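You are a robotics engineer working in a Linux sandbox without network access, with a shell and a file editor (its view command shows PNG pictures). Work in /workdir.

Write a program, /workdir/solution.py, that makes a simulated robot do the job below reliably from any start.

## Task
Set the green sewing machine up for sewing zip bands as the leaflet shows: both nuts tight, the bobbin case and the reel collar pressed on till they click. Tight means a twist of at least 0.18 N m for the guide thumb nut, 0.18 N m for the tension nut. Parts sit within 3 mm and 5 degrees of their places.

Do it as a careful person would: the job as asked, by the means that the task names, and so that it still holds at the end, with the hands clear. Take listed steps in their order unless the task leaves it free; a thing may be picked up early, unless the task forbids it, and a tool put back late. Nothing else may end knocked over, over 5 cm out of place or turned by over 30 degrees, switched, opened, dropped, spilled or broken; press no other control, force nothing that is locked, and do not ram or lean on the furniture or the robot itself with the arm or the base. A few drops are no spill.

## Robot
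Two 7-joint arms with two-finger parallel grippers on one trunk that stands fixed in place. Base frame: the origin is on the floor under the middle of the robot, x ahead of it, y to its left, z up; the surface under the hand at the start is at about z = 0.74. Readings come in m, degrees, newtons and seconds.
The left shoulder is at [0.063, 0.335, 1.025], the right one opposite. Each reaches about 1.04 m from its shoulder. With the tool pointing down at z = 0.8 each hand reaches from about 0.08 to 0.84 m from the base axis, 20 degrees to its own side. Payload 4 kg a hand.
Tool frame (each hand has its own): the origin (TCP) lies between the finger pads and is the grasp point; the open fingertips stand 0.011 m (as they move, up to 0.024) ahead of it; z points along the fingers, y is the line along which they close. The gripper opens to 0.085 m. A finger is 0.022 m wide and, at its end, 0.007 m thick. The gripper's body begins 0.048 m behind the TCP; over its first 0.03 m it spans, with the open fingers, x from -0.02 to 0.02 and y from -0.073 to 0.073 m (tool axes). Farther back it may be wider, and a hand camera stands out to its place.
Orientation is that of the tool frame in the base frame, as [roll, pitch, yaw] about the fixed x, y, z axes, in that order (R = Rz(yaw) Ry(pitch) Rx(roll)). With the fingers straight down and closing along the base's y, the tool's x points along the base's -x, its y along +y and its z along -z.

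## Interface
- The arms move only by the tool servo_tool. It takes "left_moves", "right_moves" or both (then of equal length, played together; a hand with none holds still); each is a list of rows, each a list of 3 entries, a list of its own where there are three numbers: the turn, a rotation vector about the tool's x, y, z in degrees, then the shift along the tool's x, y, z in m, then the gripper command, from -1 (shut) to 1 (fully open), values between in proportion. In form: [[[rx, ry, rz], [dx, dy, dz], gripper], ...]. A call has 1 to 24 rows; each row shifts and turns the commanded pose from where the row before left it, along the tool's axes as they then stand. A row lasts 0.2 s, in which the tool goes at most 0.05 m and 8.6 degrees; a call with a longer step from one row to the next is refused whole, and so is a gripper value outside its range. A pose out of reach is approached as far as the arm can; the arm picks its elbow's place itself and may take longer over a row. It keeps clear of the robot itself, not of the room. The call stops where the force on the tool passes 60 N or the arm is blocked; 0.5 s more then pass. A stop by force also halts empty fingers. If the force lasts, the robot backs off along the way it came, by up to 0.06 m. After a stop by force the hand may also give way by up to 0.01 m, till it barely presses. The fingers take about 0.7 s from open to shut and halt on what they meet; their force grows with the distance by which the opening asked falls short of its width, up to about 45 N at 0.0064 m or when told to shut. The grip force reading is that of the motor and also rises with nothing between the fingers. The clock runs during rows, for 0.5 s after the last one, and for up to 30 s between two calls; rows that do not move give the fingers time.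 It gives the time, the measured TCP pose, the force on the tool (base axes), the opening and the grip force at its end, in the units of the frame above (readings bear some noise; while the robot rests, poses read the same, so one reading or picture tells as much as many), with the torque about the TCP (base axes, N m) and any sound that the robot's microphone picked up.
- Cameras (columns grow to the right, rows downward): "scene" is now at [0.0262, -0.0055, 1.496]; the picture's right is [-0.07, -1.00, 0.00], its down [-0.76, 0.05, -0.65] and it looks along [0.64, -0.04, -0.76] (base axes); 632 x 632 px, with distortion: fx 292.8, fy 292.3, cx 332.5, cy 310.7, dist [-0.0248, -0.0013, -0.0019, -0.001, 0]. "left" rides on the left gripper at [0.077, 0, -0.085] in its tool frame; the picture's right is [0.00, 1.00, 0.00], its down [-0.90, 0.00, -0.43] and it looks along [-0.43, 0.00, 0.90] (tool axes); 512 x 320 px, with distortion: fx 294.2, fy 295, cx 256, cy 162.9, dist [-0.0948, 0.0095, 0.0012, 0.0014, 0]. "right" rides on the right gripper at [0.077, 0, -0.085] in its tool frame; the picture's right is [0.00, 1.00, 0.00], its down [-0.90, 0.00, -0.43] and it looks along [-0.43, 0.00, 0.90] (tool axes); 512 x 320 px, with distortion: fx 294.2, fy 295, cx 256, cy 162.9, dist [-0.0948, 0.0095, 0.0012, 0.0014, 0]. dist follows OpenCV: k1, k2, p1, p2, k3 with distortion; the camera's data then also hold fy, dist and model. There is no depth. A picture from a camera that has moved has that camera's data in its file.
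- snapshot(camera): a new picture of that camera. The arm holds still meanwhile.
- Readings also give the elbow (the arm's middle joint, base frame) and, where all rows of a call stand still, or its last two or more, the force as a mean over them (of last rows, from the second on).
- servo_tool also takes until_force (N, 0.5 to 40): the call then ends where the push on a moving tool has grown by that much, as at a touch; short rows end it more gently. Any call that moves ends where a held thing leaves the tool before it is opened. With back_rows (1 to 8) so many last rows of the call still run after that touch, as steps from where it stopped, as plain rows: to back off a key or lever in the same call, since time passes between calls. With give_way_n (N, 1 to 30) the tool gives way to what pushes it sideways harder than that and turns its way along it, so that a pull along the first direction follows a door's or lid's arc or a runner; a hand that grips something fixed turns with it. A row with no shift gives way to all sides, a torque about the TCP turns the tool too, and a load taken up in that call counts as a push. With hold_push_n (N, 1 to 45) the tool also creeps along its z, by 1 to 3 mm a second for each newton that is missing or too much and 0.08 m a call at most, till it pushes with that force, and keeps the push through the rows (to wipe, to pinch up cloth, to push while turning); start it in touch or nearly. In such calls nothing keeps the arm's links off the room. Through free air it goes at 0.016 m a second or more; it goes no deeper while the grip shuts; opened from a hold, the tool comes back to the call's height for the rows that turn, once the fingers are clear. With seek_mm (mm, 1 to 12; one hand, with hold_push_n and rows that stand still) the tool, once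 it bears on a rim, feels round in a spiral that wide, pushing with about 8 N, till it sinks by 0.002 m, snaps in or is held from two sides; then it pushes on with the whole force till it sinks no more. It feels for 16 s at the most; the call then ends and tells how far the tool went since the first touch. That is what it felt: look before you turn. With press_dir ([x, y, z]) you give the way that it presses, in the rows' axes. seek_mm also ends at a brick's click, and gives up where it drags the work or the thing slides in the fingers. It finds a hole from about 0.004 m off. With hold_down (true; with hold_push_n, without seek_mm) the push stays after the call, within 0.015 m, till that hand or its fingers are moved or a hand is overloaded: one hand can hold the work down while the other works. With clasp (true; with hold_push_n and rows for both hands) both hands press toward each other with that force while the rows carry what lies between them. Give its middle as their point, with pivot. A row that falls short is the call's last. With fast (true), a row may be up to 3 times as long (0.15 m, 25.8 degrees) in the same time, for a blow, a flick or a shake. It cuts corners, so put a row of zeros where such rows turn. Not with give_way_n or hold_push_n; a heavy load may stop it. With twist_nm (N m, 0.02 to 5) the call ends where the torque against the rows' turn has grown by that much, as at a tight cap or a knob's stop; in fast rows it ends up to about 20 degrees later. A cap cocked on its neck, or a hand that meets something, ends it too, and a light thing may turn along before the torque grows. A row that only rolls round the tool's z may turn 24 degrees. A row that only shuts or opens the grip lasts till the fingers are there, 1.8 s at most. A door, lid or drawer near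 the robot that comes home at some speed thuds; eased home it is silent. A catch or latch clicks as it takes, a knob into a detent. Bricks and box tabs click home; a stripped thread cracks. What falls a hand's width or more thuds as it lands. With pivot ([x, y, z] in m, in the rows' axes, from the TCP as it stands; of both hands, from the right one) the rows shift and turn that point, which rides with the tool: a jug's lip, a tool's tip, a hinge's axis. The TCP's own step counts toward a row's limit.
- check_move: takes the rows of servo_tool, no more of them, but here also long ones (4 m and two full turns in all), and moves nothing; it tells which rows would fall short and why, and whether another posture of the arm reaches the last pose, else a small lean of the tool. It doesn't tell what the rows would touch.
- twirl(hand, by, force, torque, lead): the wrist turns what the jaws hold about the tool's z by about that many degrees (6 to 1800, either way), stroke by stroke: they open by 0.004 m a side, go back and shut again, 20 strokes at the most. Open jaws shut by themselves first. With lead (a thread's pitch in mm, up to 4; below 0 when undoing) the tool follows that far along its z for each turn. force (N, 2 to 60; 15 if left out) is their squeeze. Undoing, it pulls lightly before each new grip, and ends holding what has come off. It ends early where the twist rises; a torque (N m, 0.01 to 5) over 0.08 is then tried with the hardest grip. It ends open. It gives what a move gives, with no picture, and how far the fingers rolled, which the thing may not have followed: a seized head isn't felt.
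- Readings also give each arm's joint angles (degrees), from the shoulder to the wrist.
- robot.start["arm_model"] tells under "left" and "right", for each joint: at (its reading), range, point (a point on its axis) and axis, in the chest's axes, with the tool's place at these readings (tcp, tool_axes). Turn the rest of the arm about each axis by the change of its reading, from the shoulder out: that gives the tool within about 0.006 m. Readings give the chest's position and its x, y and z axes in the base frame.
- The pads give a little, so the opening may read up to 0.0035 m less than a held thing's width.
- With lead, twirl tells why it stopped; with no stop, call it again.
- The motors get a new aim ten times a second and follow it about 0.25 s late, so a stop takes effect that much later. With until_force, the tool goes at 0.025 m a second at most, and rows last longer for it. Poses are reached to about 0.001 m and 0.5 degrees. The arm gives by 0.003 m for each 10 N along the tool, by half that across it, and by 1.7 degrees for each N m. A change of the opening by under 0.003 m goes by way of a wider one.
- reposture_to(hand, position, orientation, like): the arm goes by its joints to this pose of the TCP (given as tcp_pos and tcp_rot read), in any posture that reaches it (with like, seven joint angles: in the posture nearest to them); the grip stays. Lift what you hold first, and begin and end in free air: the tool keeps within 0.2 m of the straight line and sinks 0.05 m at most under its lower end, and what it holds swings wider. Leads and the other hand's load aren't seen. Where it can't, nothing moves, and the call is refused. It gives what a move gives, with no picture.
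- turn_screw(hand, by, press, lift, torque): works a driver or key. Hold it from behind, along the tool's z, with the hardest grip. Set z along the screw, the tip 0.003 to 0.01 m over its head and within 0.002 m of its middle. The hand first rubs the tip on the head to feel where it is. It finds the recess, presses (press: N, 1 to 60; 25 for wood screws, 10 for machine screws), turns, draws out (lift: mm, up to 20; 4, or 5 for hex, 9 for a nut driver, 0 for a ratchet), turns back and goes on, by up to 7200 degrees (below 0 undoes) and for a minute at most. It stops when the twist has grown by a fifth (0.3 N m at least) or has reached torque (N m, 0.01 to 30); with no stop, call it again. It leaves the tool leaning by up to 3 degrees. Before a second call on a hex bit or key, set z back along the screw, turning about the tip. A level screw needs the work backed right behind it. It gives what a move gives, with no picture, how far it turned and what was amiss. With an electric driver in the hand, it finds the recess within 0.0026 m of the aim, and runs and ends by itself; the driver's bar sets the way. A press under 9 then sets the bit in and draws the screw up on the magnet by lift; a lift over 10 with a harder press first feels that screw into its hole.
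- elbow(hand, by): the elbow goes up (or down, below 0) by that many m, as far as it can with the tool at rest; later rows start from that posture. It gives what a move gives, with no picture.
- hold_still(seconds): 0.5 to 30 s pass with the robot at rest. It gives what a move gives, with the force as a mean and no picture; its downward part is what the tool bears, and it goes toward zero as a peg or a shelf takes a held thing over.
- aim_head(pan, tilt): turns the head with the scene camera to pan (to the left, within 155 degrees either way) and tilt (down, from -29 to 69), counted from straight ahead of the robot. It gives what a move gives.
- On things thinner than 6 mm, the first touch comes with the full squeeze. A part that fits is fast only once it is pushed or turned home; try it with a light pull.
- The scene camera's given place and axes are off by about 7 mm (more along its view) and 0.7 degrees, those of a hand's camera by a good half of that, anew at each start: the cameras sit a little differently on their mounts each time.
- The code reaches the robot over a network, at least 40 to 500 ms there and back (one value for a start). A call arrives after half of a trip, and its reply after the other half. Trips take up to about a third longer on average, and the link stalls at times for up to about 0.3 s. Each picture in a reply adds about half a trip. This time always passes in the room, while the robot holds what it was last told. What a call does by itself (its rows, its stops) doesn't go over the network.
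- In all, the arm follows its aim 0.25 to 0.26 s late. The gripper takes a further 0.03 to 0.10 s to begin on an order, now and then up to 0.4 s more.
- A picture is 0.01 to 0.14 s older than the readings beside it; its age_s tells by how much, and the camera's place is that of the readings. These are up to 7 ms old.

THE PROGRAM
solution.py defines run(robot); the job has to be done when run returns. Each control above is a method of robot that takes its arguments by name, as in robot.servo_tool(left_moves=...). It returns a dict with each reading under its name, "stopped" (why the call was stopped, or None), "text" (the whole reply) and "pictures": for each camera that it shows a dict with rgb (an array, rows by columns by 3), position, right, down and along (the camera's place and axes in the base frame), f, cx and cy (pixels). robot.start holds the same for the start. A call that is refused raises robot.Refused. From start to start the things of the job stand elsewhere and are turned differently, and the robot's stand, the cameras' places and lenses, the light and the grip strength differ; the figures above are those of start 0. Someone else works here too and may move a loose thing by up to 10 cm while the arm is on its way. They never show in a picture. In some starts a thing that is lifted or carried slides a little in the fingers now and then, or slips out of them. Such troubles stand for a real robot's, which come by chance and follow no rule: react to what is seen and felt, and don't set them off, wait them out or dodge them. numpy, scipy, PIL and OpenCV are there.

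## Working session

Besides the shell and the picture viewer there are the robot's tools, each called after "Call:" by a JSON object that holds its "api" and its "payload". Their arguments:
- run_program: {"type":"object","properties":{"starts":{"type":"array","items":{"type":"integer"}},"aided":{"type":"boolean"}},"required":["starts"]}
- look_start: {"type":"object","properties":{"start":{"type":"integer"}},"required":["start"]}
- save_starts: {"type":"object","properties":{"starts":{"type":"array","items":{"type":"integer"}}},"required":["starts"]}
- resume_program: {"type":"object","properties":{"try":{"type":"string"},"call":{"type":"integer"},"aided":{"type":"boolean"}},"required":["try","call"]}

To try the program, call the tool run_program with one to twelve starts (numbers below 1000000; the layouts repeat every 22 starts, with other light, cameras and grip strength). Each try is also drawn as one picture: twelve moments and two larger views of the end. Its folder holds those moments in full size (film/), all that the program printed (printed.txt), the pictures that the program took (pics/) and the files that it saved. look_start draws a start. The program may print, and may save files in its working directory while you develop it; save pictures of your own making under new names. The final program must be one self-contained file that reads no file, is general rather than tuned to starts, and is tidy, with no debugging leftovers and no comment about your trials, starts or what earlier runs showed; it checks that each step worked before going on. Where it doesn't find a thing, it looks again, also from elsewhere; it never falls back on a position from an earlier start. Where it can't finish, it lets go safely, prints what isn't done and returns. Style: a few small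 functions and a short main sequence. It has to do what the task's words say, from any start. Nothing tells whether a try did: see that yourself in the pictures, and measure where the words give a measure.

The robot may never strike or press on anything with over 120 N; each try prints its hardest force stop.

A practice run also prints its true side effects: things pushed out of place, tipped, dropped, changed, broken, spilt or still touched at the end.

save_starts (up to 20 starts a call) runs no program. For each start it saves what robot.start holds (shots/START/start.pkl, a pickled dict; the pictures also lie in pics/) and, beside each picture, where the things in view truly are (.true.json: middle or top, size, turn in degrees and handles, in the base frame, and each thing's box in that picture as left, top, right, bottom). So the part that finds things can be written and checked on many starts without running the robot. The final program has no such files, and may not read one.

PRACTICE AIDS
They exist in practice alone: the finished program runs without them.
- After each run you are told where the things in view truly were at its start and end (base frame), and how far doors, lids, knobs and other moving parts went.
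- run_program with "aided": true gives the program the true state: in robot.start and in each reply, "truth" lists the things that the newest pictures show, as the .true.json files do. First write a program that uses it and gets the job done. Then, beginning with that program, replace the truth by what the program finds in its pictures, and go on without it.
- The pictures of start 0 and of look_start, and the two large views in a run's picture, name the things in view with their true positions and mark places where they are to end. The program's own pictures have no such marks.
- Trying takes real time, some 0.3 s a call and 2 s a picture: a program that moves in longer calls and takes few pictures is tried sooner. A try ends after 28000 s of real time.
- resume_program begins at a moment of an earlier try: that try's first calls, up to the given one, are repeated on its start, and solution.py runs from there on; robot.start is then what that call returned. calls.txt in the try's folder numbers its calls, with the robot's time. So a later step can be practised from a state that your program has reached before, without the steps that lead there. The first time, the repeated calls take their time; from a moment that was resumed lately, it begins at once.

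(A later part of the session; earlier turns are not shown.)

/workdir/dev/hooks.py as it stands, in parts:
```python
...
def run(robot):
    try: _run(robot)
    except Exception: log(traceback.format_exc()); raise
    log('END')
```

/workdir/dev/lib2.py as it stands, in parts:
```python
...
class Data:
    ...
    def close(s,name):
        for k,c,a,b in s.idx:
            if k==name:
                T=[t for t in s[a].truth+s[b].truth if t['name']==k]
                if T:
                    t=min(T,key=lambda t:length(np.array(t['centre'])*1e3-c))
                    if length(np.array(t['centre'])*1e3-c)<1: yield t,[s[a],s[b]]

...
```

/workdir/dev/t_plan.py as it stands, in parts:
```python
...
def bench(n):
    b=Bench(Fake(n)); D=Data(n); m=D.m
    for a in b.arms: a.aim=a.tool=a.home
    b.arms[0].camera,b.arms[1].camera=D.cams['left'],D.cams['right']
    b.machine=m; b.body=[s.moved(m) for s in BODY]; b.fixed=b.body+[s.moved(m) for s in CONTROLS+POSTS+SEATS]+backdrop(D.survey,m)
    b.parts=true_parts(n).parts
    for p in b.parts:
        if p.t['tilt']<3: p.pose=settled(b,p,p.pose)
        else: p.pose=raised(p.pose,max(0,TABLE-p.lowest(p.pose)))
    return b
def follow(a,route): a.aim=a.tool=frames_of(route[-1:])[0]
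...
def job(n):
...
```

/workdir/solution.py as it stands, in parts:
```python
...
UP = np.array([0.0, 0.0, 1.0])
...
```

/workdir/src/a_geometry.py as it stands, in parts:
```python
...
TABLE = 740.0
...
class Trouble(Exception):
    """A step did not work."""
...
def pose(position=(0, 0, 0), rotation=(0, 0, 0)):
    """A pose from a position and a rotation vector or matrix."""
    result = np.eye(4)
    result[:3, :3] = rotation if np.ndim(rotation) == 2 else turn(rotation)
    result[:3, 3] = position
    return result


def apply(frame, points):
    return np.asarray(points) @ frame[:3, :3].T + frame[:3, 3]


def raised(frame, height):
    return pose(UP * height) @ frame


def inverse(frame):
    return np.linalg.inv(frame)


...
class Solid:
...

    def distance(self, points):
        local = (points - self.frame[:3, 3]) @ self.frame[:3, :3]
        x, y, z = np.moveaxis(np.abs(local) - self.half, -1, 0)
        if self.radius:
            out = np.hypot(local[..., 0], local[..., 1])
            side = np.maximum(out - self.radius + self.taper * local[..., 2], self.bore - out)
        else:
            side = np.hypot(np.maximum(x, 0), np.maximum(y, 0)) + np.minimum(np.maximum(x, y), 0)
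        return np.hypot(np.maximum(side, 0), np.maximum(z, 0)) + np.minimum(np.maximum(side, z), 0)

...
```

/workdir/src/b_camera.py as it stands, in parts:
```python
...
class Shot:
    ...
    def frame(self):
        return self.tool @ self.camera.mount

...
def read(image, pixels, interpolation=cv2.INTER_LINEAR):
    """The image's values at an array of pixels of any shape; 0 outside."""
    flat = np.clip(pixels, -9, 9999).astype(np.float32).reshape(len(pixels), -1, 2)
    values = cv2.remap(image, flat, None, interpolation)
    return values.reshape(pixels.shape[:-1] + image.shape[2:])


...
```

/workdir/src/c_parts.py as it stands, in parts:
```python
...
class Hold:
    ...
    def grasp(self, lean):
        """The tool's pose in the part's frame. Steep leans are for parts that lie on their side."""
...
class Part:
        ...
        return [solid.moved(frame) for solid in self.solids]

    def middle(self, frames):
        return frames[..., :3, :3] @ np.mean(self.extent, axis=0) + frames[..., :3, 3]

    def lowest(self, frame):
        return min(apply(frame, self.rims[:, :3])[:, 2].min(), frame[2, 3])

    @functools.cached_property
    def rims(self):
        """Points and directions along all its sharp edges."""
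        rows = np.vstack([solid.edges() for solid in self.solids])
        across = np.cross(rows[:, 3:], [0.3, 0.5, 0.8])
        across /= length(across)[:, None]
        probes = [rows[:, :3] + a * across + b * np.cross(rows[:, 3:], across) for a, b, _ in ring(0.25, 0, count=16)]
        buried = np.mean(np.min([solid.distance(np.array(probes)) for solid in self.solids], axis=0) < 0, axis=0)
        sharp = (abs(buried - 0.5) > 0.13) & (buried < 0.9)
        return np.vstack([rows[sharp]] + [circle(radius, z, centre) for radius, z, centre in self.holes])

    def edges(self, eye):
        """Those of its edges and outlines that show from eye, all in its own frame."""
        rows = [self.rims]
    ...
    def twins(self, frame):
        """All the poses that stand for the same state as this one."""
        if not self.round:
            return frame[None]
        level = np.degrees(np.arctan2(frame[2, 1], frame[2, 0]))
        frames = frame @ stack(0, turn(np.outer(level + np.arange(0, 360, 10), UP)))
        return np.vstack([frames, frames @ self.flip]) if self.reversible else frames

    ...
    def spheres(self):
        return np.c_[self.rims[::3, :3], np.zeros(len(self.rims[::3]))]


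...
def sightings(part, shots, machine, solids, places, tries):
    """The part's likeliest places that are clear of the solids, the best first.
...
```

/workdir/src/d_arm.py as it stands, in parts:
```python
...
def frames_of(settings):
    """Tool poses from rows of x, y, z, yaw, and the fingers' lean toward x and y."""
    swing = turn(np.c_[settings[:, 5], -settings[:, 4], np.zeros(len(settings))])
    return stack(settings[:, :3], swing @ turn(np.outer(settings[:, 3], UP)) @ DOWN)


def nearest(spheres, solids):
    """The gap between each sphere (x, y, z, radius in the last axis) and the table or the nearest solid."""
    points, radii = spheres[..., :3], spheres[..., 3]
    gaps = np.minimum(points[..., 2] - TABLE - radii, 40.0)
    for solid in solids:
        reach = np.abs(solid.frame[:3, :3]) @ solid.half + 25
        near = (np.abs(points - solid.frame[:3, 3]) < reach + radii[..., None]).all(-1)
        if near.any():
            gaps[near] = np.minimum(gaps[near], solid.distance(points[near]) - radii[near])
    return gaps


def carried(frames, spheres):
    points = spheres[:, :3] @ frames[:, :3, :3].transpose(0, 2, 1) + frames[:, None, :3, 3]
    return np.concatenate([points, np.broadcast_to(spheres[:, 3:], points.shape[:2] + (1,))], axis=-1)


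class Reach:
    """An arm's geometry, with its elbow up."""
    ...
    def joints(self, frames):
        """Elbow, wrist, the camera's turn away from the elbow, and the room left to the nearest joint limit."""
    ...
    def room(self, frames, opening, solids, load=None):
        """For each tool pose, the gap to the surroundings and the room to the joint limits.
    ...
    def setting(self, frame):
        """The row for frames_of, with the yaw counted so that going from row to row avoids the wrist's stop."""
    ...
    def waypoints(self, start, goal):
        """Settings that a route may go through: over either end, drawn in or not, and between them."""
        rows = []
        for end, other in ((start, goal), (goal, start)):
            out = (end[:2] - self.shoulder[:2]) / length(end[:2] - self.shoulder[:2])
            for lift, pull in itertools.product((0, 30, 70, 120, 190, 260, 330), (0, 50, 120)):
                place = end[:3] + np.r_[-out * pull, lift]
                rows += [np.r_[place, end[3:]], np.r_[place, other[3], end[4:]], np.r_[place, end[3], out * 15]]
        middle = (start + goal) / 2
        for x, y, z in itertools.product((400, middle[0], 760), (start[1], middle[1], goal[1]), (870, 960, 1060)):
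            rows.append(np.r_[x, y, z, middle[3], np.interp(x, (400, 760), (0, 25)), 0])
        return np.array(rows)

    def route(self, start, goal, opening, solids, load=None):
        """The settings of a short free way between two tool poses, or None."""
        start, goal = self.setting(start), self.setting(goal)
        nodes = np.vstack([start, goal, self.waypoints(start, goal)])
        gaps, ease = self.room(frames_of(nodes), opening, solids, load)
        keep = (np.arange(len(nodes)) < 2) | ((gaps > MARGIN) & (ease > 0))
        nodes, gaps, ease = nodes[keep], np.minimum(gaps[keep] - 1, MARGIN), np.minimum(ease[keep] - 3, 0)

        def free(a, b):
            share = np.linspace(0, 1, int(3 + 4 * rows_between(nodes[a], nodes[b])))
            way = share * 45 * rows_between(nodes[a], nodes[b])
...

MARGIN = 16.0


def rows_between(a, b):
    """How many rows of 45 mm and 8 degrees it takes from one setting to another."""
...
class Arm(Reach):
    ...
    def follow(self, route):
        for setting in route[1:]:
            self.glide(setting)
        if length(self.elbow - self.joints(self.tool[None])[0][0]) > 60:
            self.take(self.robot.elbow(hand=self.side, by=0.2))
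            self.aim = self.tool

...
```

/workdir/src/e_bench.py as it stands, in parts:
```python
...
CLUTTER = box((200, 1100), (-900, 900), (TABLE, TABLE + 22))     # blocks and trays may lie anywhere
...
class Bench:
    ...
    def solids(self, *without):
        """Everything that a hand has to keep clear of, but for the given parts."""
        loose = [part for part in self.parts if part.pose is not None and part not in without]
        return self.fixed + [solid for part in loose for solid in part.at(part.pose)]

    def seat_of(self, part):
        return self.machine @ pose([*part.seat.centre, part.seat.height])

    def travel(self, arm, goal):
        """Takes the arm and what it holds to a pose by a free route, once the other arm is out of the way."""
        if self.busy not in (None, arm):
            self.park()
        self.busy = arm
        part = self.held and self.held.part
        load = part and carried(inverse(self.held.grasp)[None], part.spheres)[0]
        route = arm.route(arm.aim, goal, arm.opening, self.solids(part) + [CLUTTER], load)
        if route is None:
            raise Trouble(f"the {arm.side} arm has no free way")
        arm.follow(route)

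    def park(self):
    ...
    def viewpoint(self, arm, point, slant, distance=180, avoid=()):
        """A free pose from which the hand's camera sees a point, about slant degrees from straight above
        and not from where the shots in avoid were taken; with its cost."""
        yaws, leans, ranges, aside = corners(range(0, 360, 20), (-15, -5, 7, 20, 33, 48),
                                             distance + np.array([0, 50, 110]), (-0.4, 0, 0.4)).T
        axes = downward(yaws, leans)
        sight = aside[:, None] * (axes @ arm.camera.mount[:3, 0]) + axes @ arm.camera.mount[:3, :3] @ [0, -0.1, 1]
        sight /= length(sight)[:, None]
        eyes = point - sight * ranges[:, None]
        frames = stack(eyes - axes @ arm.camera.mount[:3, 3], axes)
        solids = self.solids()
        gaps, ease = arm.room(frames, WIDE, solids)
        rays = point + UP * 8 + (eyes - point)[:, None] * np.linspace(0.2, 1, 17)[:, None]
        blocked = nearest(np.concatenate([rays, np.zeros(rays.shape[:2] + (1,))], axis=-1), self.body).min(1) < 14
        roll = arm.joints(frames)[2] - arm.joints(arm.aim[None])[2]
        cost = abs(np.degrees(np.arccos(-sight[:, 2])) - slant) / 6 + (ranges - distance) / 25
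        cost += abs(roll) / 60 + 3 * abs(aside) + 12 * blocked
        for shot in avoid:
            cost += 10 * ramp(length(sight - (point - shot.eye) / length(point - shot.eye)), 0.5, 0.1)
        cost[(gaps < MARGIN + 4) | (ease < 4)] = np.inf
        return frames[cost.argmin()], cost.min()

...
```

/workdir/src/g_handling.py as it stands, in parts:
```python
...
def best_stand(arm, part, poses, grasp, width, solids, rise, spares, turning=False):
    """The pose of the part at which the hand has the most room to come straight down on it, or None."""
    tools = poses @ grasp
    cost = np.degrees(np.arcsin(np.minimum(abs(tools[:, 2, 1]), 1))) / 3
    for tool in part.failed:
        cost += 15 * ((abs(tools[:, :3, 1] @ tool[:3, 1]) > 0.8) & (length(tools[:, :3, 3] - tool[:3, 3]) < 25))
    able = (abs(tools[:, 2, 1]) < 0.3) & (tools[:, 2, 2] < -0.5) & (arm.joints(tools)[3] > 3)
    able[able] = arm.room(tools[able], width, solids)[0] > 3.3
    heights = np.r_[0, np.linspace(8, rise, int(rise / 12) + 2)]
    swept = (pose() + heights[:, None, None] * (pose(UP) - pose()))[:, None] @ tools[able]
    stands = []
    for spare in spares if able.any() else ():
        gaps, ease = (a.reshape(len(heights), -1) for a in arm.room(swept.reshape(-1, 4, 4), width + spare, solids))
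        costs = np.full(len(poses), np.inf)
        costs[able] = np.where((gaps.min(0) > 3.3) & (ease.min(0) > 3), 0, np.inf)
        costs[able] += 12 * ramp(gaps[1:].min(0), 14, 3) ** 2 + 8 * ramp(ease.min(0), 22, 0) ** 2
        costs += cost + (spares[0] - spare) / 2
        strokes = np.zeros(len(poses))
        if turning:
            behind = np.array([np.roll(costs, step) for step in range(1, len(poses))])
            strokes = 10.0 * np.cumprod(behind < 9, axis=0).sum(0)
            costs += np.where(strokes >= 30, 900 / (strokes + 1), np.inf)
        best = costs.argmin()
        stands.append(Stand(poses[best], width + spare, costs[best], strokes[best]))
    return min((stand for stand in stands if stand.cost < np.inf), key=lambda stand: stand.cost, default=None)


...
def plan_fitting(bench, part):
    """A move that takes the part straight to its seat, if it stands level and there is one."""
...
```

```bash
kill -- -$(cat /tmp/bash_jobs.1000/a28f192a8d98/pid); cd /workdir; cat > dev/t0.py <<'E'
import cProfile,pstats
from t_plan import *
cProfile.run('R=job(0)','/tmp/p')
for r in R: print(r)
pstats.Stats('/tmp/p').sort_stats('cumtime').print_stats(14)
E
OMP_NUM_THREADS=1 timeout 500 python dev/t0.py
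```

```text
(0, 'bobbin case', 'fit', 'r', 33.5, -25, 0, 0, 16, 2, 10, 315, 0, 2.8)
(0, 'large bobbin', 'fit', 'r', 25.6, -18, 0, 0, 16, 0, 10, 305, 0, 3.1)
(0, 'bay cover plate', 'TROUBLE', 'the right arm has no free way')
(0, 'zip guide', 'TROUBLE', 'the right arm has no free way')
(0, 'zip guide', 'ASIDE', 'r', 37.2, -25, 0, 5, 16, 0, 10, 135, 0, 1.2)
(0, 'guide thumb nut', 'fit', 'r', 25.6, -18, 0, 0, 16, 35, 10, 365, 30, 2.0)
(0, 'tension disc', 'fit', 'r', 32, 0, 0, 0, 16, 0, 10, 245, 0, 4.0)
(0, 'tension disc', 'fit', 'r', 32, 0, 0, 0, 16, 0, 10, 245, 0, 4.0)
(0, 'tension spring', 'fit', 'l', 13.2, 12, 0, 0, 16, 0, 10, 125, 0, 3.5)
(0, 'tension nut', 'fit', 'r', 27.6, 0, 0, 0, 16, 4, 10, 345, 290, 5.8)
(0, 'cone dish', 'fit', 'r', 57, -12, 0, 0, 16, 0, 10, 75, 0, 3.1)
(0, 'small thread cone', 'fit', 'r', 39.5, -18, 0, 0, 16, 0, 10, 65, 0, 1.7)
(0, 'zip reel', 'fit', 'l', 55.7, 6, 0, 0, 16, 0, 10, 245, 0, 4.3)
(0, 'reel collar', 'fit', 'l', 27.4, 0, 0, 0, 16, 0, 10, 245, 0, 5.4)
Mon Dec 21 19:54:48 2026    /tmp/p

         2373062 function calls (2370581 primitive calls) in 68.201 seconds

   Ordered by: cumulative time
   List reduced from 396 to 14 due to restriction <14>

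   ncalls  tottime  percall  cumtime  percall filename:lineno(function)
        1    0.000    0.000   68.208   68.208 {built-in method builtins.exec}
        1    0.001    0.001   68.208   68.208 <string>:1(<module>)
        1    0.023    0.023   68.207   68.207 /workdir/dev/t_plan.py:18(job)
     1993    0.406    0.000   62.039    0.031 /workdir/src/d_arm.py:67(room)
     1993   35.597    0.018   58.238    0.029 /workdir/src/d_arm.py:28(nearest)
       15    0.018    0.001   42.943    2.863 /workdir/src/g_handling.py:56(plan)
      753    0.339    0.000   42.911    0.057 /workdir/src/g_handling.py:29(best_stand)
       13    0.001    0.000   41.076    3.160 /workdir/src/g_handling.py:69(plan_fitting)
    30/26    0.003    0.000   22.583    0.869 /workdir/src/e_bench.py:50(travel)
       29    0.161    0.006   22.542    0.777 /workdir/src/d_arm.py:100(route)
   277241   20.557    0.000   20.557    0.000 {method 'reduce' of 'numpy.ufunc' objects}
   122422    0.357    0.000   19.286    0.000 {method 'all' of 'numpy.ndarray' objects}
      487    0.073    0.000   18.391    0.038 /workdir/src/d_arm.py:108(free)
```

```bash
cd /workdir; python - <<'E'
s=open('src/d_arm.py').read()
a=s.index('def nearest('); b=s.index('def carried(')
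s=s[:a]+'''def nearest(spheres, solids):
    """The gap between each sphere (x, y, z, radius in the last axis) and the table or the nearest solid, up to 25."""
    points, radii = spheres[..., :3].reshape(-1, 3), spheres[..., 3].ravel()
    low, high = (points.T - radii - 25).copy(), (points.T + radii + 25).copy()
    lowest, highest = low.min(1, initial=np.inf), high.max(1, initial=-np.inf)
    gaps = np.minimum(points[:, 2] - TABLE - radii, 25.0)
    for solid in solids:
        start, end = solid.bounds
        if np.all((start < highest) & (end > lowest)):
            near = np.flatnonzero((low[2] < end[2]) & (low[1] < end[1]) & (high[1] > start[1])
                                  & (low[0] < end[0]) & (high[0] > start[0]))
            if len(near):
                gaps[near] = np.minimum(gaps[near], solid.distance(points[near]) - radii[near])
    return gaps.reshape(spheres.shape[:-1])


'''+s[b:]
open('src/d_arm.py','w').write(s)
s=open('src/a_geometry.py').read()
s=s.replace('''    def distance(self, points):''','''    @functools.cached_property
    def bounds(self):
        reach = np.abs(self.frame[:3, :3]) @ self.half + abs(self.taper) * self.half[2]
        return self.frame[:3, 3] - reach, self.frame[:3, 3] + reach

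    def distance(self, points):''')
open('src/a_geometry.py','w').write(s)
E
cat > dev/t0.py <<'E'
from t_plan import *
b=bench(0)
for p in b.parts[:4]: p0=p.pose; p.pose=b.seat_of(p); p.done=True
part=b.parts[4]; T=part.twins(b.seat_of(part)); sol=b.solids(part)
for a in b.arms:
  for lean in (-6,-12,-18,-25,-32):
    g=part.holds[0].grasp(lean)
    for w in (25.6,35): print(a.side[0],lean,w,' '.join('%2d'%max(x,-9) if e>3 else ' .' for x,e in zip(*a.room(T@g,w,sol))))
print([round(a.setting(t@g)[3]%360) for t in T])
b=bench(0); part=b.parts[2]; t=time.time(); m=plan_fitting(b,part); print(time.time()-t); a=m.arm
load=carried(inverse(m.grasp)[None],part.spheres)[0]
for f in (raised(m.source.pose,LIFT)@m.grasp,raised(m.target.pose,22)@m.grasp,a.home): print(a.setting(f),a.room(f[None],m.width,b.solids(part)+[CLUTTER],load))
E
OMP_NUM_THREADS=1 timeout 500 python dev/t0.py
```

```text
l -6 25.6 -9 -9 -9 -3  0 -7  .  .  .  .  5  5  5  5  5  6  5  3  2  0 -3 -8 -9 -9 -9 -9 -9 -9 -9 -9 -9 -9 -9 -9 -9 -9
l -6 35 -9 -9 -9 -3  0 -8  .  .  .  .  6  5  5  5  5  6  4  0  0  0 -3 -8 -9 -9 -9 -9 -9 -9 -9 -9 -9 -9 -9 -9 -9 -9
l -12 25.6 -9 -9 -9 -2 -6 -6  .  .  .  .  5  5  5  5  5  6  5  5  2  1 -2 -9 -9 -9 -9 -9 -9 -9 -9 -9 -9 -9 -9 -9 -9 -9
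l -12 35 -9 -9 -9 -2 -7 -7  .  .  .  .  6  6  6  6  5  6  7  2  0  0 -2 -9 -9 -9 -9 -9 -9 -9 -9 -9 -9 -9 -9 -9 -9 -9
l -18 25.6 -9 -9 -9 -4 -9 -8  .  .  .  6  6  6  6  6  6  6  6  6  4  3 -1 -9 -9  .  .  .  .  .  . -9 -9 -9 -9 -9 -9 -9
l -18 35 -9 -9 -9 -5 -9 -9  .  .  .  6  6  6  6  6  6  6  7  6  1  0 -1 -9 -9  .  .  .  .  .  . -9 -9 -9 -9 -9 -9 -9
l -25 25.6 -9 -9 -9 -9 -9 -4  .  .  .  .  6  6  6  6  6  6  6  6  6  5  .  .  .  .  .  .  .  .  .  .  . -9 -9 -9 -9 -9
l -25 35 -9 -9 -9 -9 -9 -4  .  .  .  .  7  6  7  7  7  7  7  7  6  3  .  .  .  .  .  .  .  .  .  .  . -9 -9 -9 -9 -9
l -32 25.6 -9 -9 -9 -9 -9  .  .  .  .  .  .  6  6  6  6  6  6  6  4  .  .  .  .  .  .  .  .  .  .  .  .  . -9 -9 -9 -9
l -32 35 -9 -9 -9 -9 -9  .  .  .  .  .  .  6  7  7  7  8  7  7  2  .  .  .  .  .  .  .  .  .  .  .  .  . -9 -9 -9 -9
r -6 25.6 -9 -9 -9 -3  0 -7 -4 -3  4  5  5  5  5  .  .  .  .  3  2  0 -3 -8 -9 -9 -9 -9 -9 -9 -9 -9 -9 -9 -9 -9 -9 -9
r -6 35 -9 -9 -9 -3  0 -8 -4 -4  3  6  6  5  5  .  .  .  .  0  0  0 -3 -8 -9 -9 -9 -9 -9 -9 -9 -9 -9 -9 -9 -9 -9 -9
r -12 25.6 -9 -9 -9 -2 -6 -6 -5  1  5  5  5  5  5  .  .  .  .  5  2  1 -2 -9 -9 -9 -9 -9 -9 -9 -9 -9 -9 -9 -9 -9 -9 -9
r -12 35 -9 -9 -9 -2 -7 -7 -6  1  6  6  6  6  6  .  .  .  .  2  0  0 -2 -9 -9 -9 -9 -9 -9 -9 -9 -9 -9 -9 -9 -9 -9 -9
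r -18 25.6 -9 -9 -9 -4 -9 -8 -1  6  6  6  6  6  6  .  .  .  .  6  4  3 -1 -9 -9 -9 -9 -9 -9 -9 -9 -9 -9 -9 -9 -9 -9 -9
r -18 35 -9 -9 -9 -5 -9 -9 -1  6  6  6  6  6  6  .  .  .  .  6  1  0 -1 -9 -9 -9 -9 -9 -9 -9 -9 -9 -9 -9 -9 -9 -9 -9
r -25 25.6 -9 -9 -9 -9 -9 -4  5  6  6  6  6  6  .  .  .  .  .  .  6  5  1 -9 -9 -9 -9 -9 -9 -9 -9 -9 -9 -9 -9 -9 -9 -9
r -25 35 -9 -9 -9 -9 -9 -4  4  7  7  7  7  6  .  .  .  .  .  .  6  3  1 -9 -9 -9 -9 -9 -9 -9 -9 -9 -9 -9 -9 -9 -9 -9
r -32 25.6 -9 -9 -9 -9 -9  0  6  6  6  6  6  6  .  .  .  .  .  .  4  7  2 -9 -9 -9 -9 -9 -9 -9 -9 -9 -9 -9  .  . -9 -9
r -32 35 -9 -9 -9 -9 -9  0  7  7  7  7  7  6  .  .  .  .  .  .  2  6  2 -9 -9 -9 -9 -9 -9 -9 -9 -9 -9 -9  .  . -9 -9
[245, 255, 265, 275, 285, 295, 305, 315, 325, 335, 345, 355, 5, 15, 25, 35, 45, 55, 65, 75, 85, 95, 105, 115, 125, 135, 145, 155, 165, 175, 185, 195, 205, 215, 225, 235]
0.5357813835144043
[627.7 435.6 814.6 276.    1.3 -11.9] (array([24.]), array([40.9]))
[591.9  60.8 824.6 270.    0.  -12. ] (array([17.1]), array([33.8]))
[ 330.  520. 1100.  180.    0.    0.] (array([25.]), array([24.6]))
```

```bash
cd /workdir; python - <<'E'
s=open('src/g_handling.py').read()
s=s.replace('''            behind = np.array([np.roll(costs, step) for step in range(1, len(poses))])
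            strokes = 10.0 * np.cumprod(behind < 9, axis=0).sum(0)
            costs += np.where(strokes >= 30, 900 / (strokes + 1), np.inf)
''','''            roomy = able.copy()
            roomy[able] = (gaps[:2].min(0) > 4.8) & (ease[0] > 6)
            strokes = 10.0 * np.cumprod([np.roll(roomy, step) for step in range(len(poses))], axis=0)[1:].sum(0)
            costs += np.where(strokes >= 30, 900 / (strokes + 1), np.inf)
''')
open('src/g_handling.py','w').write(s)
E
cat > dev/t0.py <<'E'
from t_plan import *
_r=Reach.route
def route(s,start,goal,opening,solids,load=None):
    t=time.time(); r=_r(s,start,goal,opening,solids,load)
    if r is None or time.time()-t>1: print(s.side,r is not None,'%.1f'%(time.time()-t),s.setting(start),s.setting(goal),opening,s.room(np.array([start,goal]),opening,solids,load),load is not None)
    return r
Reach.route=route
for r in job(0): print(r)
E
OMP_NUM_THREADS=1 timeout 500 python dev/t0.py
```

```text
right False 0.6 [591.   49.5 824.7 304.5  10.2 -14.8] [ 330. -520. 1100.  180.    0.    0.] 25.6 (array([15.9, 25. ]), array([34. , 24.6])) False
right False 0.6 [591.   49.5 824.7 304.5  10.2 -14.8] [ 836.1 -101.7  811.   212.    21.2   13.2] 59.6 (array([15.2, 25. ]), array([34. , 30.2])) False
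(0, 'bobbin case', 'fit', 'r', 33.5, -25, 0, 0, 16, 2, 10, 315, 0, 0.6)
(0, 'large bobbin', 'fit', 'r', 25.6, -18, 0, 0, 16, 0, 10, 305, 0, 0.5)
(0, 'bay cover plate', 'TROUBLE', 'the right arm has no free way')
(0, 'zip guide', 'TROUBLE', 'the right arm has no free way')
(0, 'zip guide', 'ASIDE', 'r', 37.2, -25, 0, 5, 16, 0, 10, 135, 0, 0.5)
(0, 'guide thumb nut', 'fit', 'r', 25.6, -12, 0, 0, 16, 24, 10, 365, 40, 0.5)
(0, 'tension disc', 'fit', 'r', 32, 0, 0, 0, 16, 0, 10, 245, 0, 0.4)
(0, 'tension disc', 'fit', 'r', 32, 0, 0, 0, 16, 0, 10, 245, 0, 0.4)
(0, 'tension spring', 'fit', 'l', 13.2, 12, 0, 0, 16, 0, 10, 125, 0, 0.4)
(0, 'tension nut', 'fit', 'r', 27.6, 0, 0, 0, 16, 4, 10, 345, 290, 0.8)
(0, 'cone dish', 'fit', 'r', 57, -12, 0, 0, 16, 0, 10, 75, 0, 0.4)
(0, 'small thread cone', 'fit', 'r', 39.5, -18, 0, 0, 16, 0, 10, 65, 0, 0.2)
(0, 'zip reel', 'fit', 'l', 55.7, 6, 0, 0, 16, 0, 10, 245, 0, 0.8)
(0, 'reel collar', 'fit', 'l', 27.4, 0, 0, 0, 16, 0, 10, 245, 0, 0.7)
```

```bash
cd /workdir; cat > dev/t0.py <<'E'
from t_plan import *
b=bench(0); a=b.arms[1]; sol=b.solids()+[CLUTTER]
s=np.array([591,49.5,824.7,304.5,10.2,-14.8]); g=a.setting(a.home)
W=a.waypoints(s,g); G,E=a.room(frames_of(W),25.6,sol)
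for w,x,e in list(zip(W,G,E))[:63]: print(w,round(x),round(e),'roll',round(a.joints(frames_of(w[None]))[2][0]))
E
OMP_NUM_THREADS=1 timeout 500 python dev/t0.py | head -40
```

```text
[591.   49.5 824.7 304.5  10.2 -14.8] 16 34 roll 255
[591.   49.5 824.7 180.   10.2 -14.8] -6 34 roll 130
[591.   49.5 824.7 304.5  12.1   8.8] -24 22 roll 269
[550.5  20.2 824.7 304.5  10.2 -14.8] 3 42 roll 251
[550.5  20.2 824.7 180.   10.2 -14.8] 1 42 roll 126
[550.5  20.2 824.7 304.5  12.1   8.8] -11 16 roll 269
[493.8 -20.9 824.7 304.5  10.2 -14.8] 25 38 roll 246
[493.8 -20.9 824.7 180.   10.2 -14.8] -4 38 roll 121
[493.8 -20.9 824.7 304.5  12.1   8.8] 15 8 roll 269
[591.   49.5 854.7 304.5  10.2 -14.8] 15 31 roll 256
[591.   49.5 854.7 180.   10.2 -14.8] -6 31 roll 131
[591.   49.5 854.7 304.5  12.1   8.8] -21 26 roll 269
[550.5  20.2 854.7 304.5  10.2 -14.8] 3 39 roll 252
[550.5  20.2 854.7 180.   10.2 -14.8] -4 39 roll 128
[550.5  20.2 854.7 304.5  12.1   8.8] 4 20 roll 269
[493.8 -20.9 854.7 304.5  10.2 -14.8] 25 42 roll 247
[493.8 -20.9 854.7 180.   10.2 -14.8] -3 42 roll 123
[493.8 -20.9 854.7 304.5  12.1   8.8] 16 12 roll 269
[591.   49.5 894.7 304.5  10.2 -14.8] 15 25 roll 257
[591.   49.5 894.7 180.   10.2 -14.8] -1 25 roll 133
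[591.   49.5 894.7 304.5  12.1   8.8] 4 32 roll 269
[550.5  20.2 894.7 304.5  10.2 -14.8] 10 34 roll 254
[550.5  20.2 894.7 180.   10.2 -14.8] -2 34 roll 129
[550.5  20.2 894.7 304.5  12.1   8.8] 5 26 roll 269
[493.8 -20.9 894.7 304.5  10.2 -14.8] 23 43 roll 250
[493.8 -20.9 894.7 180.   10.2 -14.8] 25 43 roll 125
[493.8 -20.9 894.7 304.5  12.1   8.8] 20 18 roll 269
[591.   49.5 944.7 304.5  10.2 -14.8] 16 18 roll 260
[591.   49.5 944.7 180.   10.2 -14.8] 12 18 roll 135
[591.   49.5 944.7 304.5  12.1   8.8] 9 39 roll 269
[550.5  20.2 944.7 304.5  10.2 -14.8] 10 27 roll 256
[550.5  20.2 944.7 180.   10.2 -14.8] 12 27 roll 132
[550.5  20.2 944.7 304.5  12.1   8.8] 13 33 roll 269
[493.8 -20.9 944.7 304.5  10.2 -14.8] 25 36 roll 252
[493.8 -20.9 944.7 180.   10.2 -14.8] 25 36 roll 128
[493.8 -20.9 944.7 304.5  12.1   8.8] 25 26 roll 269
[ 591.    49.5 1014.7  304.5   10.2  -14.8] 25 -1 roll 264
[ 591.    49.5 1014.7  180.    10.2  -14.8] 25 -1 roll 140
[ 591.    49.5 1014.7  304.5   12.1    8.8] 25 40 roll 269
[ 550.5   20.2 1014.7  304.5   10.2  -14.8] 25 17 roll 260
```

```bash
cd /workdir; python - <<'E'
s=open('src/d_arm.py').read()
s=s.replace('''    def route(self, start, goal, opening, solids, load=None):
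        """The settings of a short free way between two tool poses, or None."""
''','''    def route(self, start, goal, opening, solids, load, margin):
        """The settings of a short way between two tool poses that keeps the margin, or None."""
''')
a=s.index('    def route('); b=s.index('MARGIN = 16.0')
s=s[:a]+s[a:b].replace('MARGIN','margin')+s[b:]
s=s.replace('MARGIN = 16.0\n\n\n','')
s=s.replace('''                rows += [np.r_[place, end[3:]], np.r_[place, other[3], end[4:]], np.r_[place, end[3], out * 15]]
''','''                rows += [np.r_[place, end[3:]], np.r_[place, other[3], end[4:]], np.r_[place, end[3], out * 15]]
            rows += [np.r_[end[:3] - back * frames_of(end[None])[0, :3, 2], end[3:]] for back in (50, 110)]
''')
open('src/d_arm.py','w').write(s)
s=open('src/e_bench.py').read()
s=s.replace('''        route = arm.route(arm.aim, goal, arm.opening, self.solids(part) + [CLUTTER], load)
        if route is None:
            raise Trouble(f"the {arm.side} arm has no free way")
        arm.follow(route)
''','''        for margin in (16, 11, 7):
            route = arm.route(arm.aim, goal, arm.opening, self.solids(part) + [CLUTTER], load, margin)
            if route is not None:
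                return arm.follow(route)
        raise Trouble(f"the {arm.side} arm has no free way")
''')
s=s.replace('(gaps < MARGIN + 4)','(gaps < 20)')
open('src/e_bench.py','w').write(s)
E
export OMP_NUM_THREADS=1; time timeout 550 python dev/t_plan.py
```

```text
bobbin case
    0r-25/0,2 1l-25/0,3 2l-12/1,5 3r-25/0,2 4l-25/0,2 5l-25/0,3 6r-25/1,2 7l-25/0,2 8r-25/0,2 9l-25/0,3 10r-25/0,2 11l-25/0,3 12l-25/0,2 13l-25/0,2 14l-25/0,2 15l-25/0,3 16l-25/0,2 17l-25/0,3 18r-25/0,2 19l-25/0,2 20l-25/0,3 21l-25/0,2 t 0.7 small spare 0 0
      (1, 'bobbin case', 'ASIDE', 'l', 33.5, -12, 18, 0, 16, 0, 10, 60, 0, 0.5)
      (16, 'bobbin case', 'ASIDE', 'l', 33.5, 0, 15, 2, 16, 0, 10, 0, 0, 0.6)
      (21, 'bobbin case', 'ASIDE', 'l', 33.5, 0, 27, 7, 16, 0, 10, 240, 0, 0.4)
large bobbin
    0r-18/0,0 1l-18/0,0 2l-18/0,0 3l-18/0,0 4l-18/0,0 5l-18/0,0 6l-18/0,0 7l-18/0,0 8r-18/1,0 9l-18/0,0 10r-25/1,0 11l-18/0,0 12l-18/0,0 13l-18/0,0 14l-18/0,0 15l-18/0,0 16l-18/0,0 17l-18/0,0 18r-18/0,0 19l-18/0,0 20l-18/0,0 21l-18/0,0 t 0.6 small spare 0 0
bay cover plate
    0l-12/0,0 1l-12/1,0 2l-12/4,0 3l-12/0,0 4l-32/2,0 5l-12/0,0 6l-12/0,0 7l-12/1,0 8l-12/0,0 9l-12/0,0 10l-12/0,0 11l-32/4,0 12l-12/0,0 13l-12/0,0 14l-12/0,0 15l-12/1,0 16l-12/2,0 17l-12/0,0 18l-32/0,0 19l-12/0,0 20l-12/0,0 21l-12/0,0 t 1.1 small spare 0 0
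      (1, 'bay cover plate', 'ASIDE', 'l', 35.4, 6, 0, 0, 16, 0, 10, 15, 0, 1.0)
      (2, 'bay cover plate', 'ASIDE', 'l', 35.4, -6, 0, 0, 16, 0, 10, 180, 0, 1.3)
      (4, 'bay cover plate', 'ASIDE', 'l', 35.4, -6, 0, 0, 16, 0, 10, 180, 0, 1.3)
      (6, 'bay cover plate', 'ASIDE', 'l', 13.4, 0, 9, 0, 16, 0, 10, 225, 0, 0.8)
      (8, 'bay cover plate', 'ASIDE', 'l', 35.4, 0, 7, 2, 16, 0, 10, 135, 0, 0.8)
      (10, 'bay cover plate', 'ASIDE', 'l', 35.4, 0, 0, 0, 16, 0, 10, 0, 0, 1.6)
      (11, 'bay cover plate', 'ASIDE', 'l', 35.4, -6, 0, 0, 16, 0, 10, 105, 0, 1.9)
      (12, 'bay cover plate', 'ASIDE', 'l', 35.4, -6, 6, 2, 16, 0, 10, 60, 0, 0.7)
      (14, 'bay cover plate', 'ASIDE', 'l', 13.4, 0, 10, 0, 16, 0, 10, 45, 0, 0.8)
      (16, 'bay cover plate', 'ASIDE', 'l', 35.4, 0, 6, 2, 16, 0, 10, 0, 0, 0.9)
      (17, 'bay cover plate', 'ASIDE', 'l', 35.4, 0, 8, 3, 16, 0, 10, 135, 0, 0.8)
      (21, 'bay cover plate', 'ASIDE', 'l', 35.4, 0, 7, 2, 16, 0, 10, 0, 0, 1.0)
zip guide
    0r-25/0,5 1r-25/0,2 2r-32/2,1 3r-25/0,5 4r-25/0,2 5r-25/0,1 6r-32/5,3 7r-25/0,5 8r-25/0,5 9r-25/0,1 10r-25/0,5 11r-25/1,1 12r-25/0,1 13r-25/0,5 14r-32/10,1 15r-25/0,1 16r-25/0,5 17r-25/0,2 18r-32/0,6 19r-25/0,1 21r-25/1,1 t 0.5 small spare 0 0
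      (0, 'zip guide', 'ASIDE', 'r', 43.6, 25, 0, 0, 16, 0, 10, 135, 0, 0.4)
      (2, 'zip guide', 'ASIDE', 'r', 37.2, -12, 0, 3, 16, 0, 10, 270, 0, 0.6)
      (3, 'zip guide', 'ASIDE', 'r', 43.6, 6, 0, 0, 16, 1, 10, 90, 0, 0.4)
      (5, 'zip guide', 'ASIDE', 'r', 37.2, 0, 14, 0, 16, 0, 10, 315, 0, 0.7)
      (8, 'zip guide', 'ASIDE', 'r', 37.2, 0, 0, 0, 16, 0, 10, 135, 0, 1.0)
      (9, 'zip guide', 'ASIDE', 'l', 43.6, 18, 0, 0, 16, 0, 10, 225, 0, 0.5)
      (10, 'zip guide', 'ASIDE', 'r', 37.2, -6, 0, 0, 16, 0, 10, 165, 0, 0.8)
      (11, 'zip guide', 'ASIDE', 'r', 37.2, 12, 0, 0, 16, 0, 10, 120, 0, 0.4)
      (12, 'zip guide', 'ASIDE', 'l', 37.2, 12, 0, 0, 16, 0, 10, 225, 0, 0.5)
      (13, 'zip guide', 'ASIDE', 'r', 37.2, 32, 0, 1, 16, 0, 10, 135, 0, 0.4)
      (16, 'zip guide', 'ASIDE', 'r', 43.6, 18, 0, 0, 16, 0, 10, 120, 0, 0.4)
      (17, 'zip guide', 'ASIDE', 'r', 37.2, 0, 9, 0, 16, 0, 10, 315, 0, 0.8)
      (19, 'zip guide', 'ASIDE', 'r', 37.2, 18, 0, 0, 16, 0, 10, 315, 0, 0.4)
      (20, 'zip guide', 'TROUBLE', 'the right arm has no free way')
      (20, 'zip guide', 'TROUBLE', 'the right arm has no free way')
guide thumb nut
    0r-12/0,24s40 1r-18/0,19s60 2l-25/2,18s50 4l-25/0,15s60 5r-18/0,18s60 6r-32/0,21s50 7r-12/1,23s50 8l-25/3,15s60 9r-18/0,18s60 10l-18/0,13s70 11r-18/0,17s60 12r-12/0,19s50 13r-12/0,24s40 14r-18/0,16s60 15l-18/0,15s60 16r-12/0,24s40 17r-18/0,21s50 18r-12/5,25s40 19r-12/0,19s50 21r-18/0,17s60 t 0.8 small spare 0 0
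      (3, 'guide thumb nut', 'TROUBLE', 'neither hand can get a grip on it')
      (10, 'guide thumb nut', 'ASIDE', 'r', 25.6, 45, 180, 6, 16, 2, 10, 135, 0, 0.2)
      (10, 'guide thumb nut', 'ASIDE', 'r', 25.6, 55, 90, 3, 16, 3, 10, 120, 0, 0.1)
tension disc
    0r+0/0,0 0r+0/0,0 1r+6/0,1 1r+6/0,1 2l+18/0,0 2r+12/0,0 3r+0/0,0 3r+0/0,0 4r+6/0,1 4r+6/0,1 5r+6/0,0 5r+6/0,0 6r+6/0,0 6r+6/0,0 7r+0/0,0 7r+0/0,0 8r-6/0,0 8r-6/0,0 9r+6/0,0 9r+6/0,0 10r+0/0,0 10r+0/0,0 11r+12/0,0 11r+12/0,0 12r+6/0,0 12r+6/0,0 13r+0/0,0 13r+0/0,0 14r+12/0,0 14r+12/0,0 15r+6/0,0 15r+6/0,0 16r+0/0,0 16r+0/0,0 17r-6/1,0 17r-6/0,0 18r+0/1,0 18r-6/0,0 19r+6/0,0 19r-6/0,0 20r+6/0,0 20r+6/0,0 21r+6/0,0 21r+6/0,0 t 0.7 small spare 0 0
tension spring
    0l+12/0,0 1r+25/0,0 2l+12/0,0 3r-18/3,1 4r+25/0,0 5r+6/0,1 6l+6/0,1 7l+12/0,0 8l+12/0,0 9r+6/0,1 10l+12/0,0 11r+32/7,0 12r+6/0,1 13l+12/0,0 14l-6/0,1 15r+18/0,1 16r-12/0,0 17l+6/0,1 18r+0/0,1 19r+6/2,1 20l+6/0,1 21r+6/0,1 t 1.0 small spare 0 0
      (21, 'tension spring', 'ASIDE', 'l', 13.2, -18, 0, 2, 16, 0, 10, 45, 0, 0.5)
tension nut
    0r+0/0,4s290 1r+18/0,6s140 2l+18/0,7s130 3r+0/0,4s280 4l+25/0,7s120 5l+6/0,5s180 6l+12/0,7s140 7r+0/0,4s280 8l+18/0,7s120 9l+0/0,5s300 10r+0/0,4s290 12r+12/0,6s150 13l+18/0,7s120 14l+0/0,4s280 15l+0/0,5s290 16r+0/0,4s280 17l+12/0,7s140 18l+25/0,8s110 20l+0/0,5s290 21l+0/0,5s290 t 1.0 small spare 0 0
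      (1, 'tension nut', 'ASIDE', 'r', 27.6, 25, 33, 13, 9, 0, 10, 135, 0, 0.1)
      (11, 'tension nut', 'TROUBLE', 'neither hand can get a grip on it')
      (19, 'tension nut', 'TROUBLE', 'neither hand can get a grip on it')
cone dish
    0r-12/0,0 1r-12/0,0 2r-12/0,0 3r-12/0,0 4r-12/0,0 5r-12/0,0 6r-12/0,0 7r-12/0,0 8r-12/0,0 9r-12/0,0 10r-12/0,0 11r-12/0,0 12r-12/0,0 13r-12/0,0 14r-12/0,0 15r-12/0,0 16r-12/0,0 17r-12/0,0 18r-12/0,0 19r-12/0,0 20r-12/0,0 21r-12/0,0 t 0.5 small spare 0 0
small thread cone
    0r-18/0,0 1r-32/0,0 2r-12/0,0 3r-18/0,0 4r+32/0,0 5r+25/0,0 6r-12/0,0 7r-12/0,0 8r-18/0,0 9r-12/0,0 10r-12/0,0 11r-12/0,0 12r-12/0,0 13r-12/0,0 14r+32/0,0 15r-25/0,0 16r-12/0,0 17r-12/0,0 19r+25/0,0 20r-12/0,0 21r-12/2,0 t 0.5 small spare 0 0
      (18, 'small thread cone', 'TROUBLE', 'neither hand can get a grip on it')
zip reel
    0l+6/0,0 1l+0/0,0 2l+0/0,0 3l+6/0,0 4l+12/1,0 5l+25/0,0 6r+18/0,0 7r+12/1,0 8r+6/0,0 9l+12/0,0 10r+18/0,0 11r+25/0,0 12l+0/0,0 13r+0/0,0 14l+0/0,0 15r+12/0,1 16r+25/0,0 17r+18/0,0 18r+0/1,0 19l+0/0,0 20l+0/0,0 21r+18/1,0 t 1.0 small spare 0 0
reel collar
    0l+0/0,0 1l+0/2,0 2l+18/0,0 4l+6/1,0 5l-6/0,0 6r+6/0,0 7r+12/0,0 8r+18/0,0 9l+0/0,0 10r+0/0,0 11l+0/0,0 12l+0/0,0 13r-25/0,0 14l-6/1,0 15l+0/0,0 16l+0/0,0 17l+0/0,0 18l+0/0,0 19l-12/0,0 21l+0/0,0 t 0.9 small spare 0 0
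      (3, 'reel collar', 'TROUBLE', 'neither hand can get a grip on it')
      (11, 'reel collar', 'ASIDE', 'r', 27.4, -12, 36, 7, 16, 0, 10, 150, 0, 0.5)
      (20, 'reel collar', 'TROUBLE', 'neither hand can get a grip on it')
real	3m47.975s
user	7m1.870s
sys	0m5.749s
```

```bash
cd /workdir; python - <<'E'
s=open('dev/t_plan.py').read()
s=s.replace('''        else: p.pose=raised(p.pose,max(0,TABLE-p.lowest(p.pose)))
''','''        else:
            V=next(D.close(p.name))[1]; p.pose=max(sightings(p,V,m,b.solids(p),3,20),key=lambda g:g.sure).pose
''')
open('dev/t_plan.py','w').write(s)
E
cat > dev/t0.py <<'E'
from t_plan import *
for n,k in ((3,4),(11,8),(19,8),(18,10),(3,12),(20,12),(20,3)):
    b=bench(n); part=b.parts[k]
    for p in b.parts[:k]: p.pose=b.seat_of(p)
    sol=b.solids(part); print(n,part.name,part.pose[:3,3],part.pose[:3,2]*100,'machine',b.machine[:3,3],'local',apply(inverse(b.machine),part.pose[:3,3]))
    T=part.twins(part.pose)
    for a in b.arms:
        R=[]
        for h in part.holds:
          for lean in LEANS+STEEP:
            tools=T@h.grasp(lean); g,e=a.room(tools,h.width+9,sol); g2,e2=a.room(pose(UP*45)@tools,h.width+9,sol); g0=a.room(tools,h.width,sol)[0]; G=np.minimum(np.minimum(g,g2),g0); E=np.minimum(e,e2); i=np.argmax(np.minimum(G,E)-50*(abs(tools[:,2,1])>.3))
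            R.append((round(min(G[i],E[i]),1),lean,round(g0[i],1),round(g[i],1),round(g2[i],1),round(e[i]),round(e2[i]),round(a.setting(tools[i])[3])))
        print('  ',a.side,[tuple(map(float,r)) for r in sorted(R)[::-1][:3]])
E
OMP_NUM_THREADS=1 timeout 500 python dev/t0.py
```

```text
3 guide thumb nut [ 875. -233.  740.] [  0.  -0. 100.] machine [586.8 -79.9 740. ] local [153.3 288.1  -0. ]
   left [(-37.7, 55.0, -26.0, -27.3, -11.4, -38.0, -34.0, 121.0), (-37.7, -55.0, -26.0, -27.3, -11.4, -38.0, -34.0, 301.0), (-40.8, 45.0, -25.8, -25.8, -3.9, -41.0, -40.0, 141.0)]
   right [(6.5, 55.0, 6.5, 6.9, 12.8, 20.0, 24.0, 241.0), (5.1, 45.0, 6.5, 5.1, 11.3, 11.0, 12.0, 241.0), (5.1, -45.0, 6.5, 5.1, 11.3, 11.0, 12.0, 61.0)]
11 tension nut [730.3 290.  744.3] [27.2 29.3 91.7] machine [637.   20.3 740. ] local [-269.6   93.4    4.3]
   left [(11.6, 55.0, 11.6, 12.8, 25.0, 23.0, 27.0, 227.0), (11.6, 45.0, 11.6, 12.9, 25.0, 27.0, 31.0, 227.0), (11.6, 32.0, 11.6, 12.9, 25.0, 39.0, 44.0, 227.0)]
   right [(-31.3, 55.0, 11.6, 12.8, 25.0, -29.0, -31.0, 227.0), (-31.3, -55.0, 11.6, 12.8, 25.0, -29.0, -31.0, 47.0), (-85.4, 45.0, 11.6, 12.9, 25.0, -82.0, -85.0, 227.0)]
19 tension nut [480.5 225.  754.1] [-99.9   2.5   2.3] machine [586.9  20.4 740. ] local [-204.6 -106.3   14.1]
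   left [(-3.5, 45.0, -1.8, -3.5, 25.0, 4.0, -3.0, -14.0), (-3.5, -45.0, -1.8, -3.5, 25.0, 4.0, -3.0, 166.0), (-15.7, 55.0, 5.6, 5.5, 25.0, -16.0, -12.0, -5.0)]
   right [(8.8, 55.0, 8.8, 9.5, 25.0, 29.0, 32.0, 359.0), (8.8, -55.0, 8.8, 9.5, 25.0, 29.0, 32.0, 179.0), (6.5, 45.0, 6.5, 7.1, 25.0, 31.0, 33.0, 359.0)]
18 small thread cone [ 858. -236.  740.] [  0.   0. 100.] machine [ 587.  -129.7  740. ] local [106.4 270.9   0. ]
   left [(-19.9, 55.0, -18.9, -19.9, -5.4, -1.0, 3.0, 142.0), (-19.9, -55.0, -18.9, -19.9, -5.4, -11.0, -13.0, 322.0), (-32.0, 45.0, -19.2, -20.2, -4.4, -29.0, -32.0, 142.0)]
   right [(10.3, 55.0, 11.4, 10.3, 25.0, 36.0, 36.0, 242.0), (10.3, -55.0, 11.4, 10.3, 25.0, 36.0, 36.0, 62.0), (8.1, 45.0, 9.4, 8.1, 25.0, 24.0, 21.0, 242.0)]
3 reel collar [599. 122. 750.] [  0.   0. 100.] machine [586.8 -79.9 740. ] local [-201.8   12.3   10. ]
   left [(1.5, 6.0, 1.5, 2.1, 19.9, 19.0, 19.0, 293.0), (1.5, -6.0, 1.5, 2.1, 9.3, 42.0, 43.0, 113.0), (1.1, 0.0, 1.2, 1.1, 19.0, 13.0, 13.0, 303.0)]
   right [(1.5, 6.0, 1.5, 2.1, 19.9, 22.0, 16.0, 293.0), (1.5, -6.0, 1.5, 2.1, 9.3, 22.0, 16.0, 113.0), (1.1, 0.0, 1.2, 1.1, 19.0, 13.0, 7.0, 303.0)]
20 reel collar [690.3  46.3 746.2] [43.8 -0.1 89.9] machine [586.9  19.9 740. ] local [-26.4 103.4   6.2]
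   left [(8.7, 25.0, 10.2, 10.5, 14.8, 14.0, 9.0, 180.0), (3.8, 32.0, 5.7, 3.8, 10.3, 39.0, 44.0, 153.0), (-0.0, -25.0, -0.0, -0.0, -0.0, 2.0, 1.0, 324.0)]
   right [(3.9, 32.0, 5.8, 3.9, 13.1, 30.0, 25.0, 206.0), (-15.1, 25.0, 7.1, 5.2, 25.0, -11.0, -15.0, 207.0), (-16.7, -32.0, -13.6, -13.6, -16.7, -2.0, -4.0, 35.0)]
20 zip guide [ 535.1 -214.3  750. ] [  0.   0. 100.] machine [586.9  19.9 740. ] local [234.2 -51.7  10. ]
   left [(4.5, 18.0, 5.2, 4.5, 14.4, 27.0, 32.0, 113.0), (4.1, 25.0, 5.3, 5.9, 4.1, 13.0, 18.0, 113.0), (4.1, -25.0, 5.3, 5.9, 4.1, 12.0, 10.0, 293.0)]
   right [(10.0, -12.0, 10.0, 11.2, 16.7, 42.0, 42.0, 203.0), (9.7, 6.0, 9.7, 11.0, 25.0, 13.0, 19.0, 203.0), (9.7, -6.0, 9.7, 11.0, 25.0, 32.0, 38.0, 203.0)]
```

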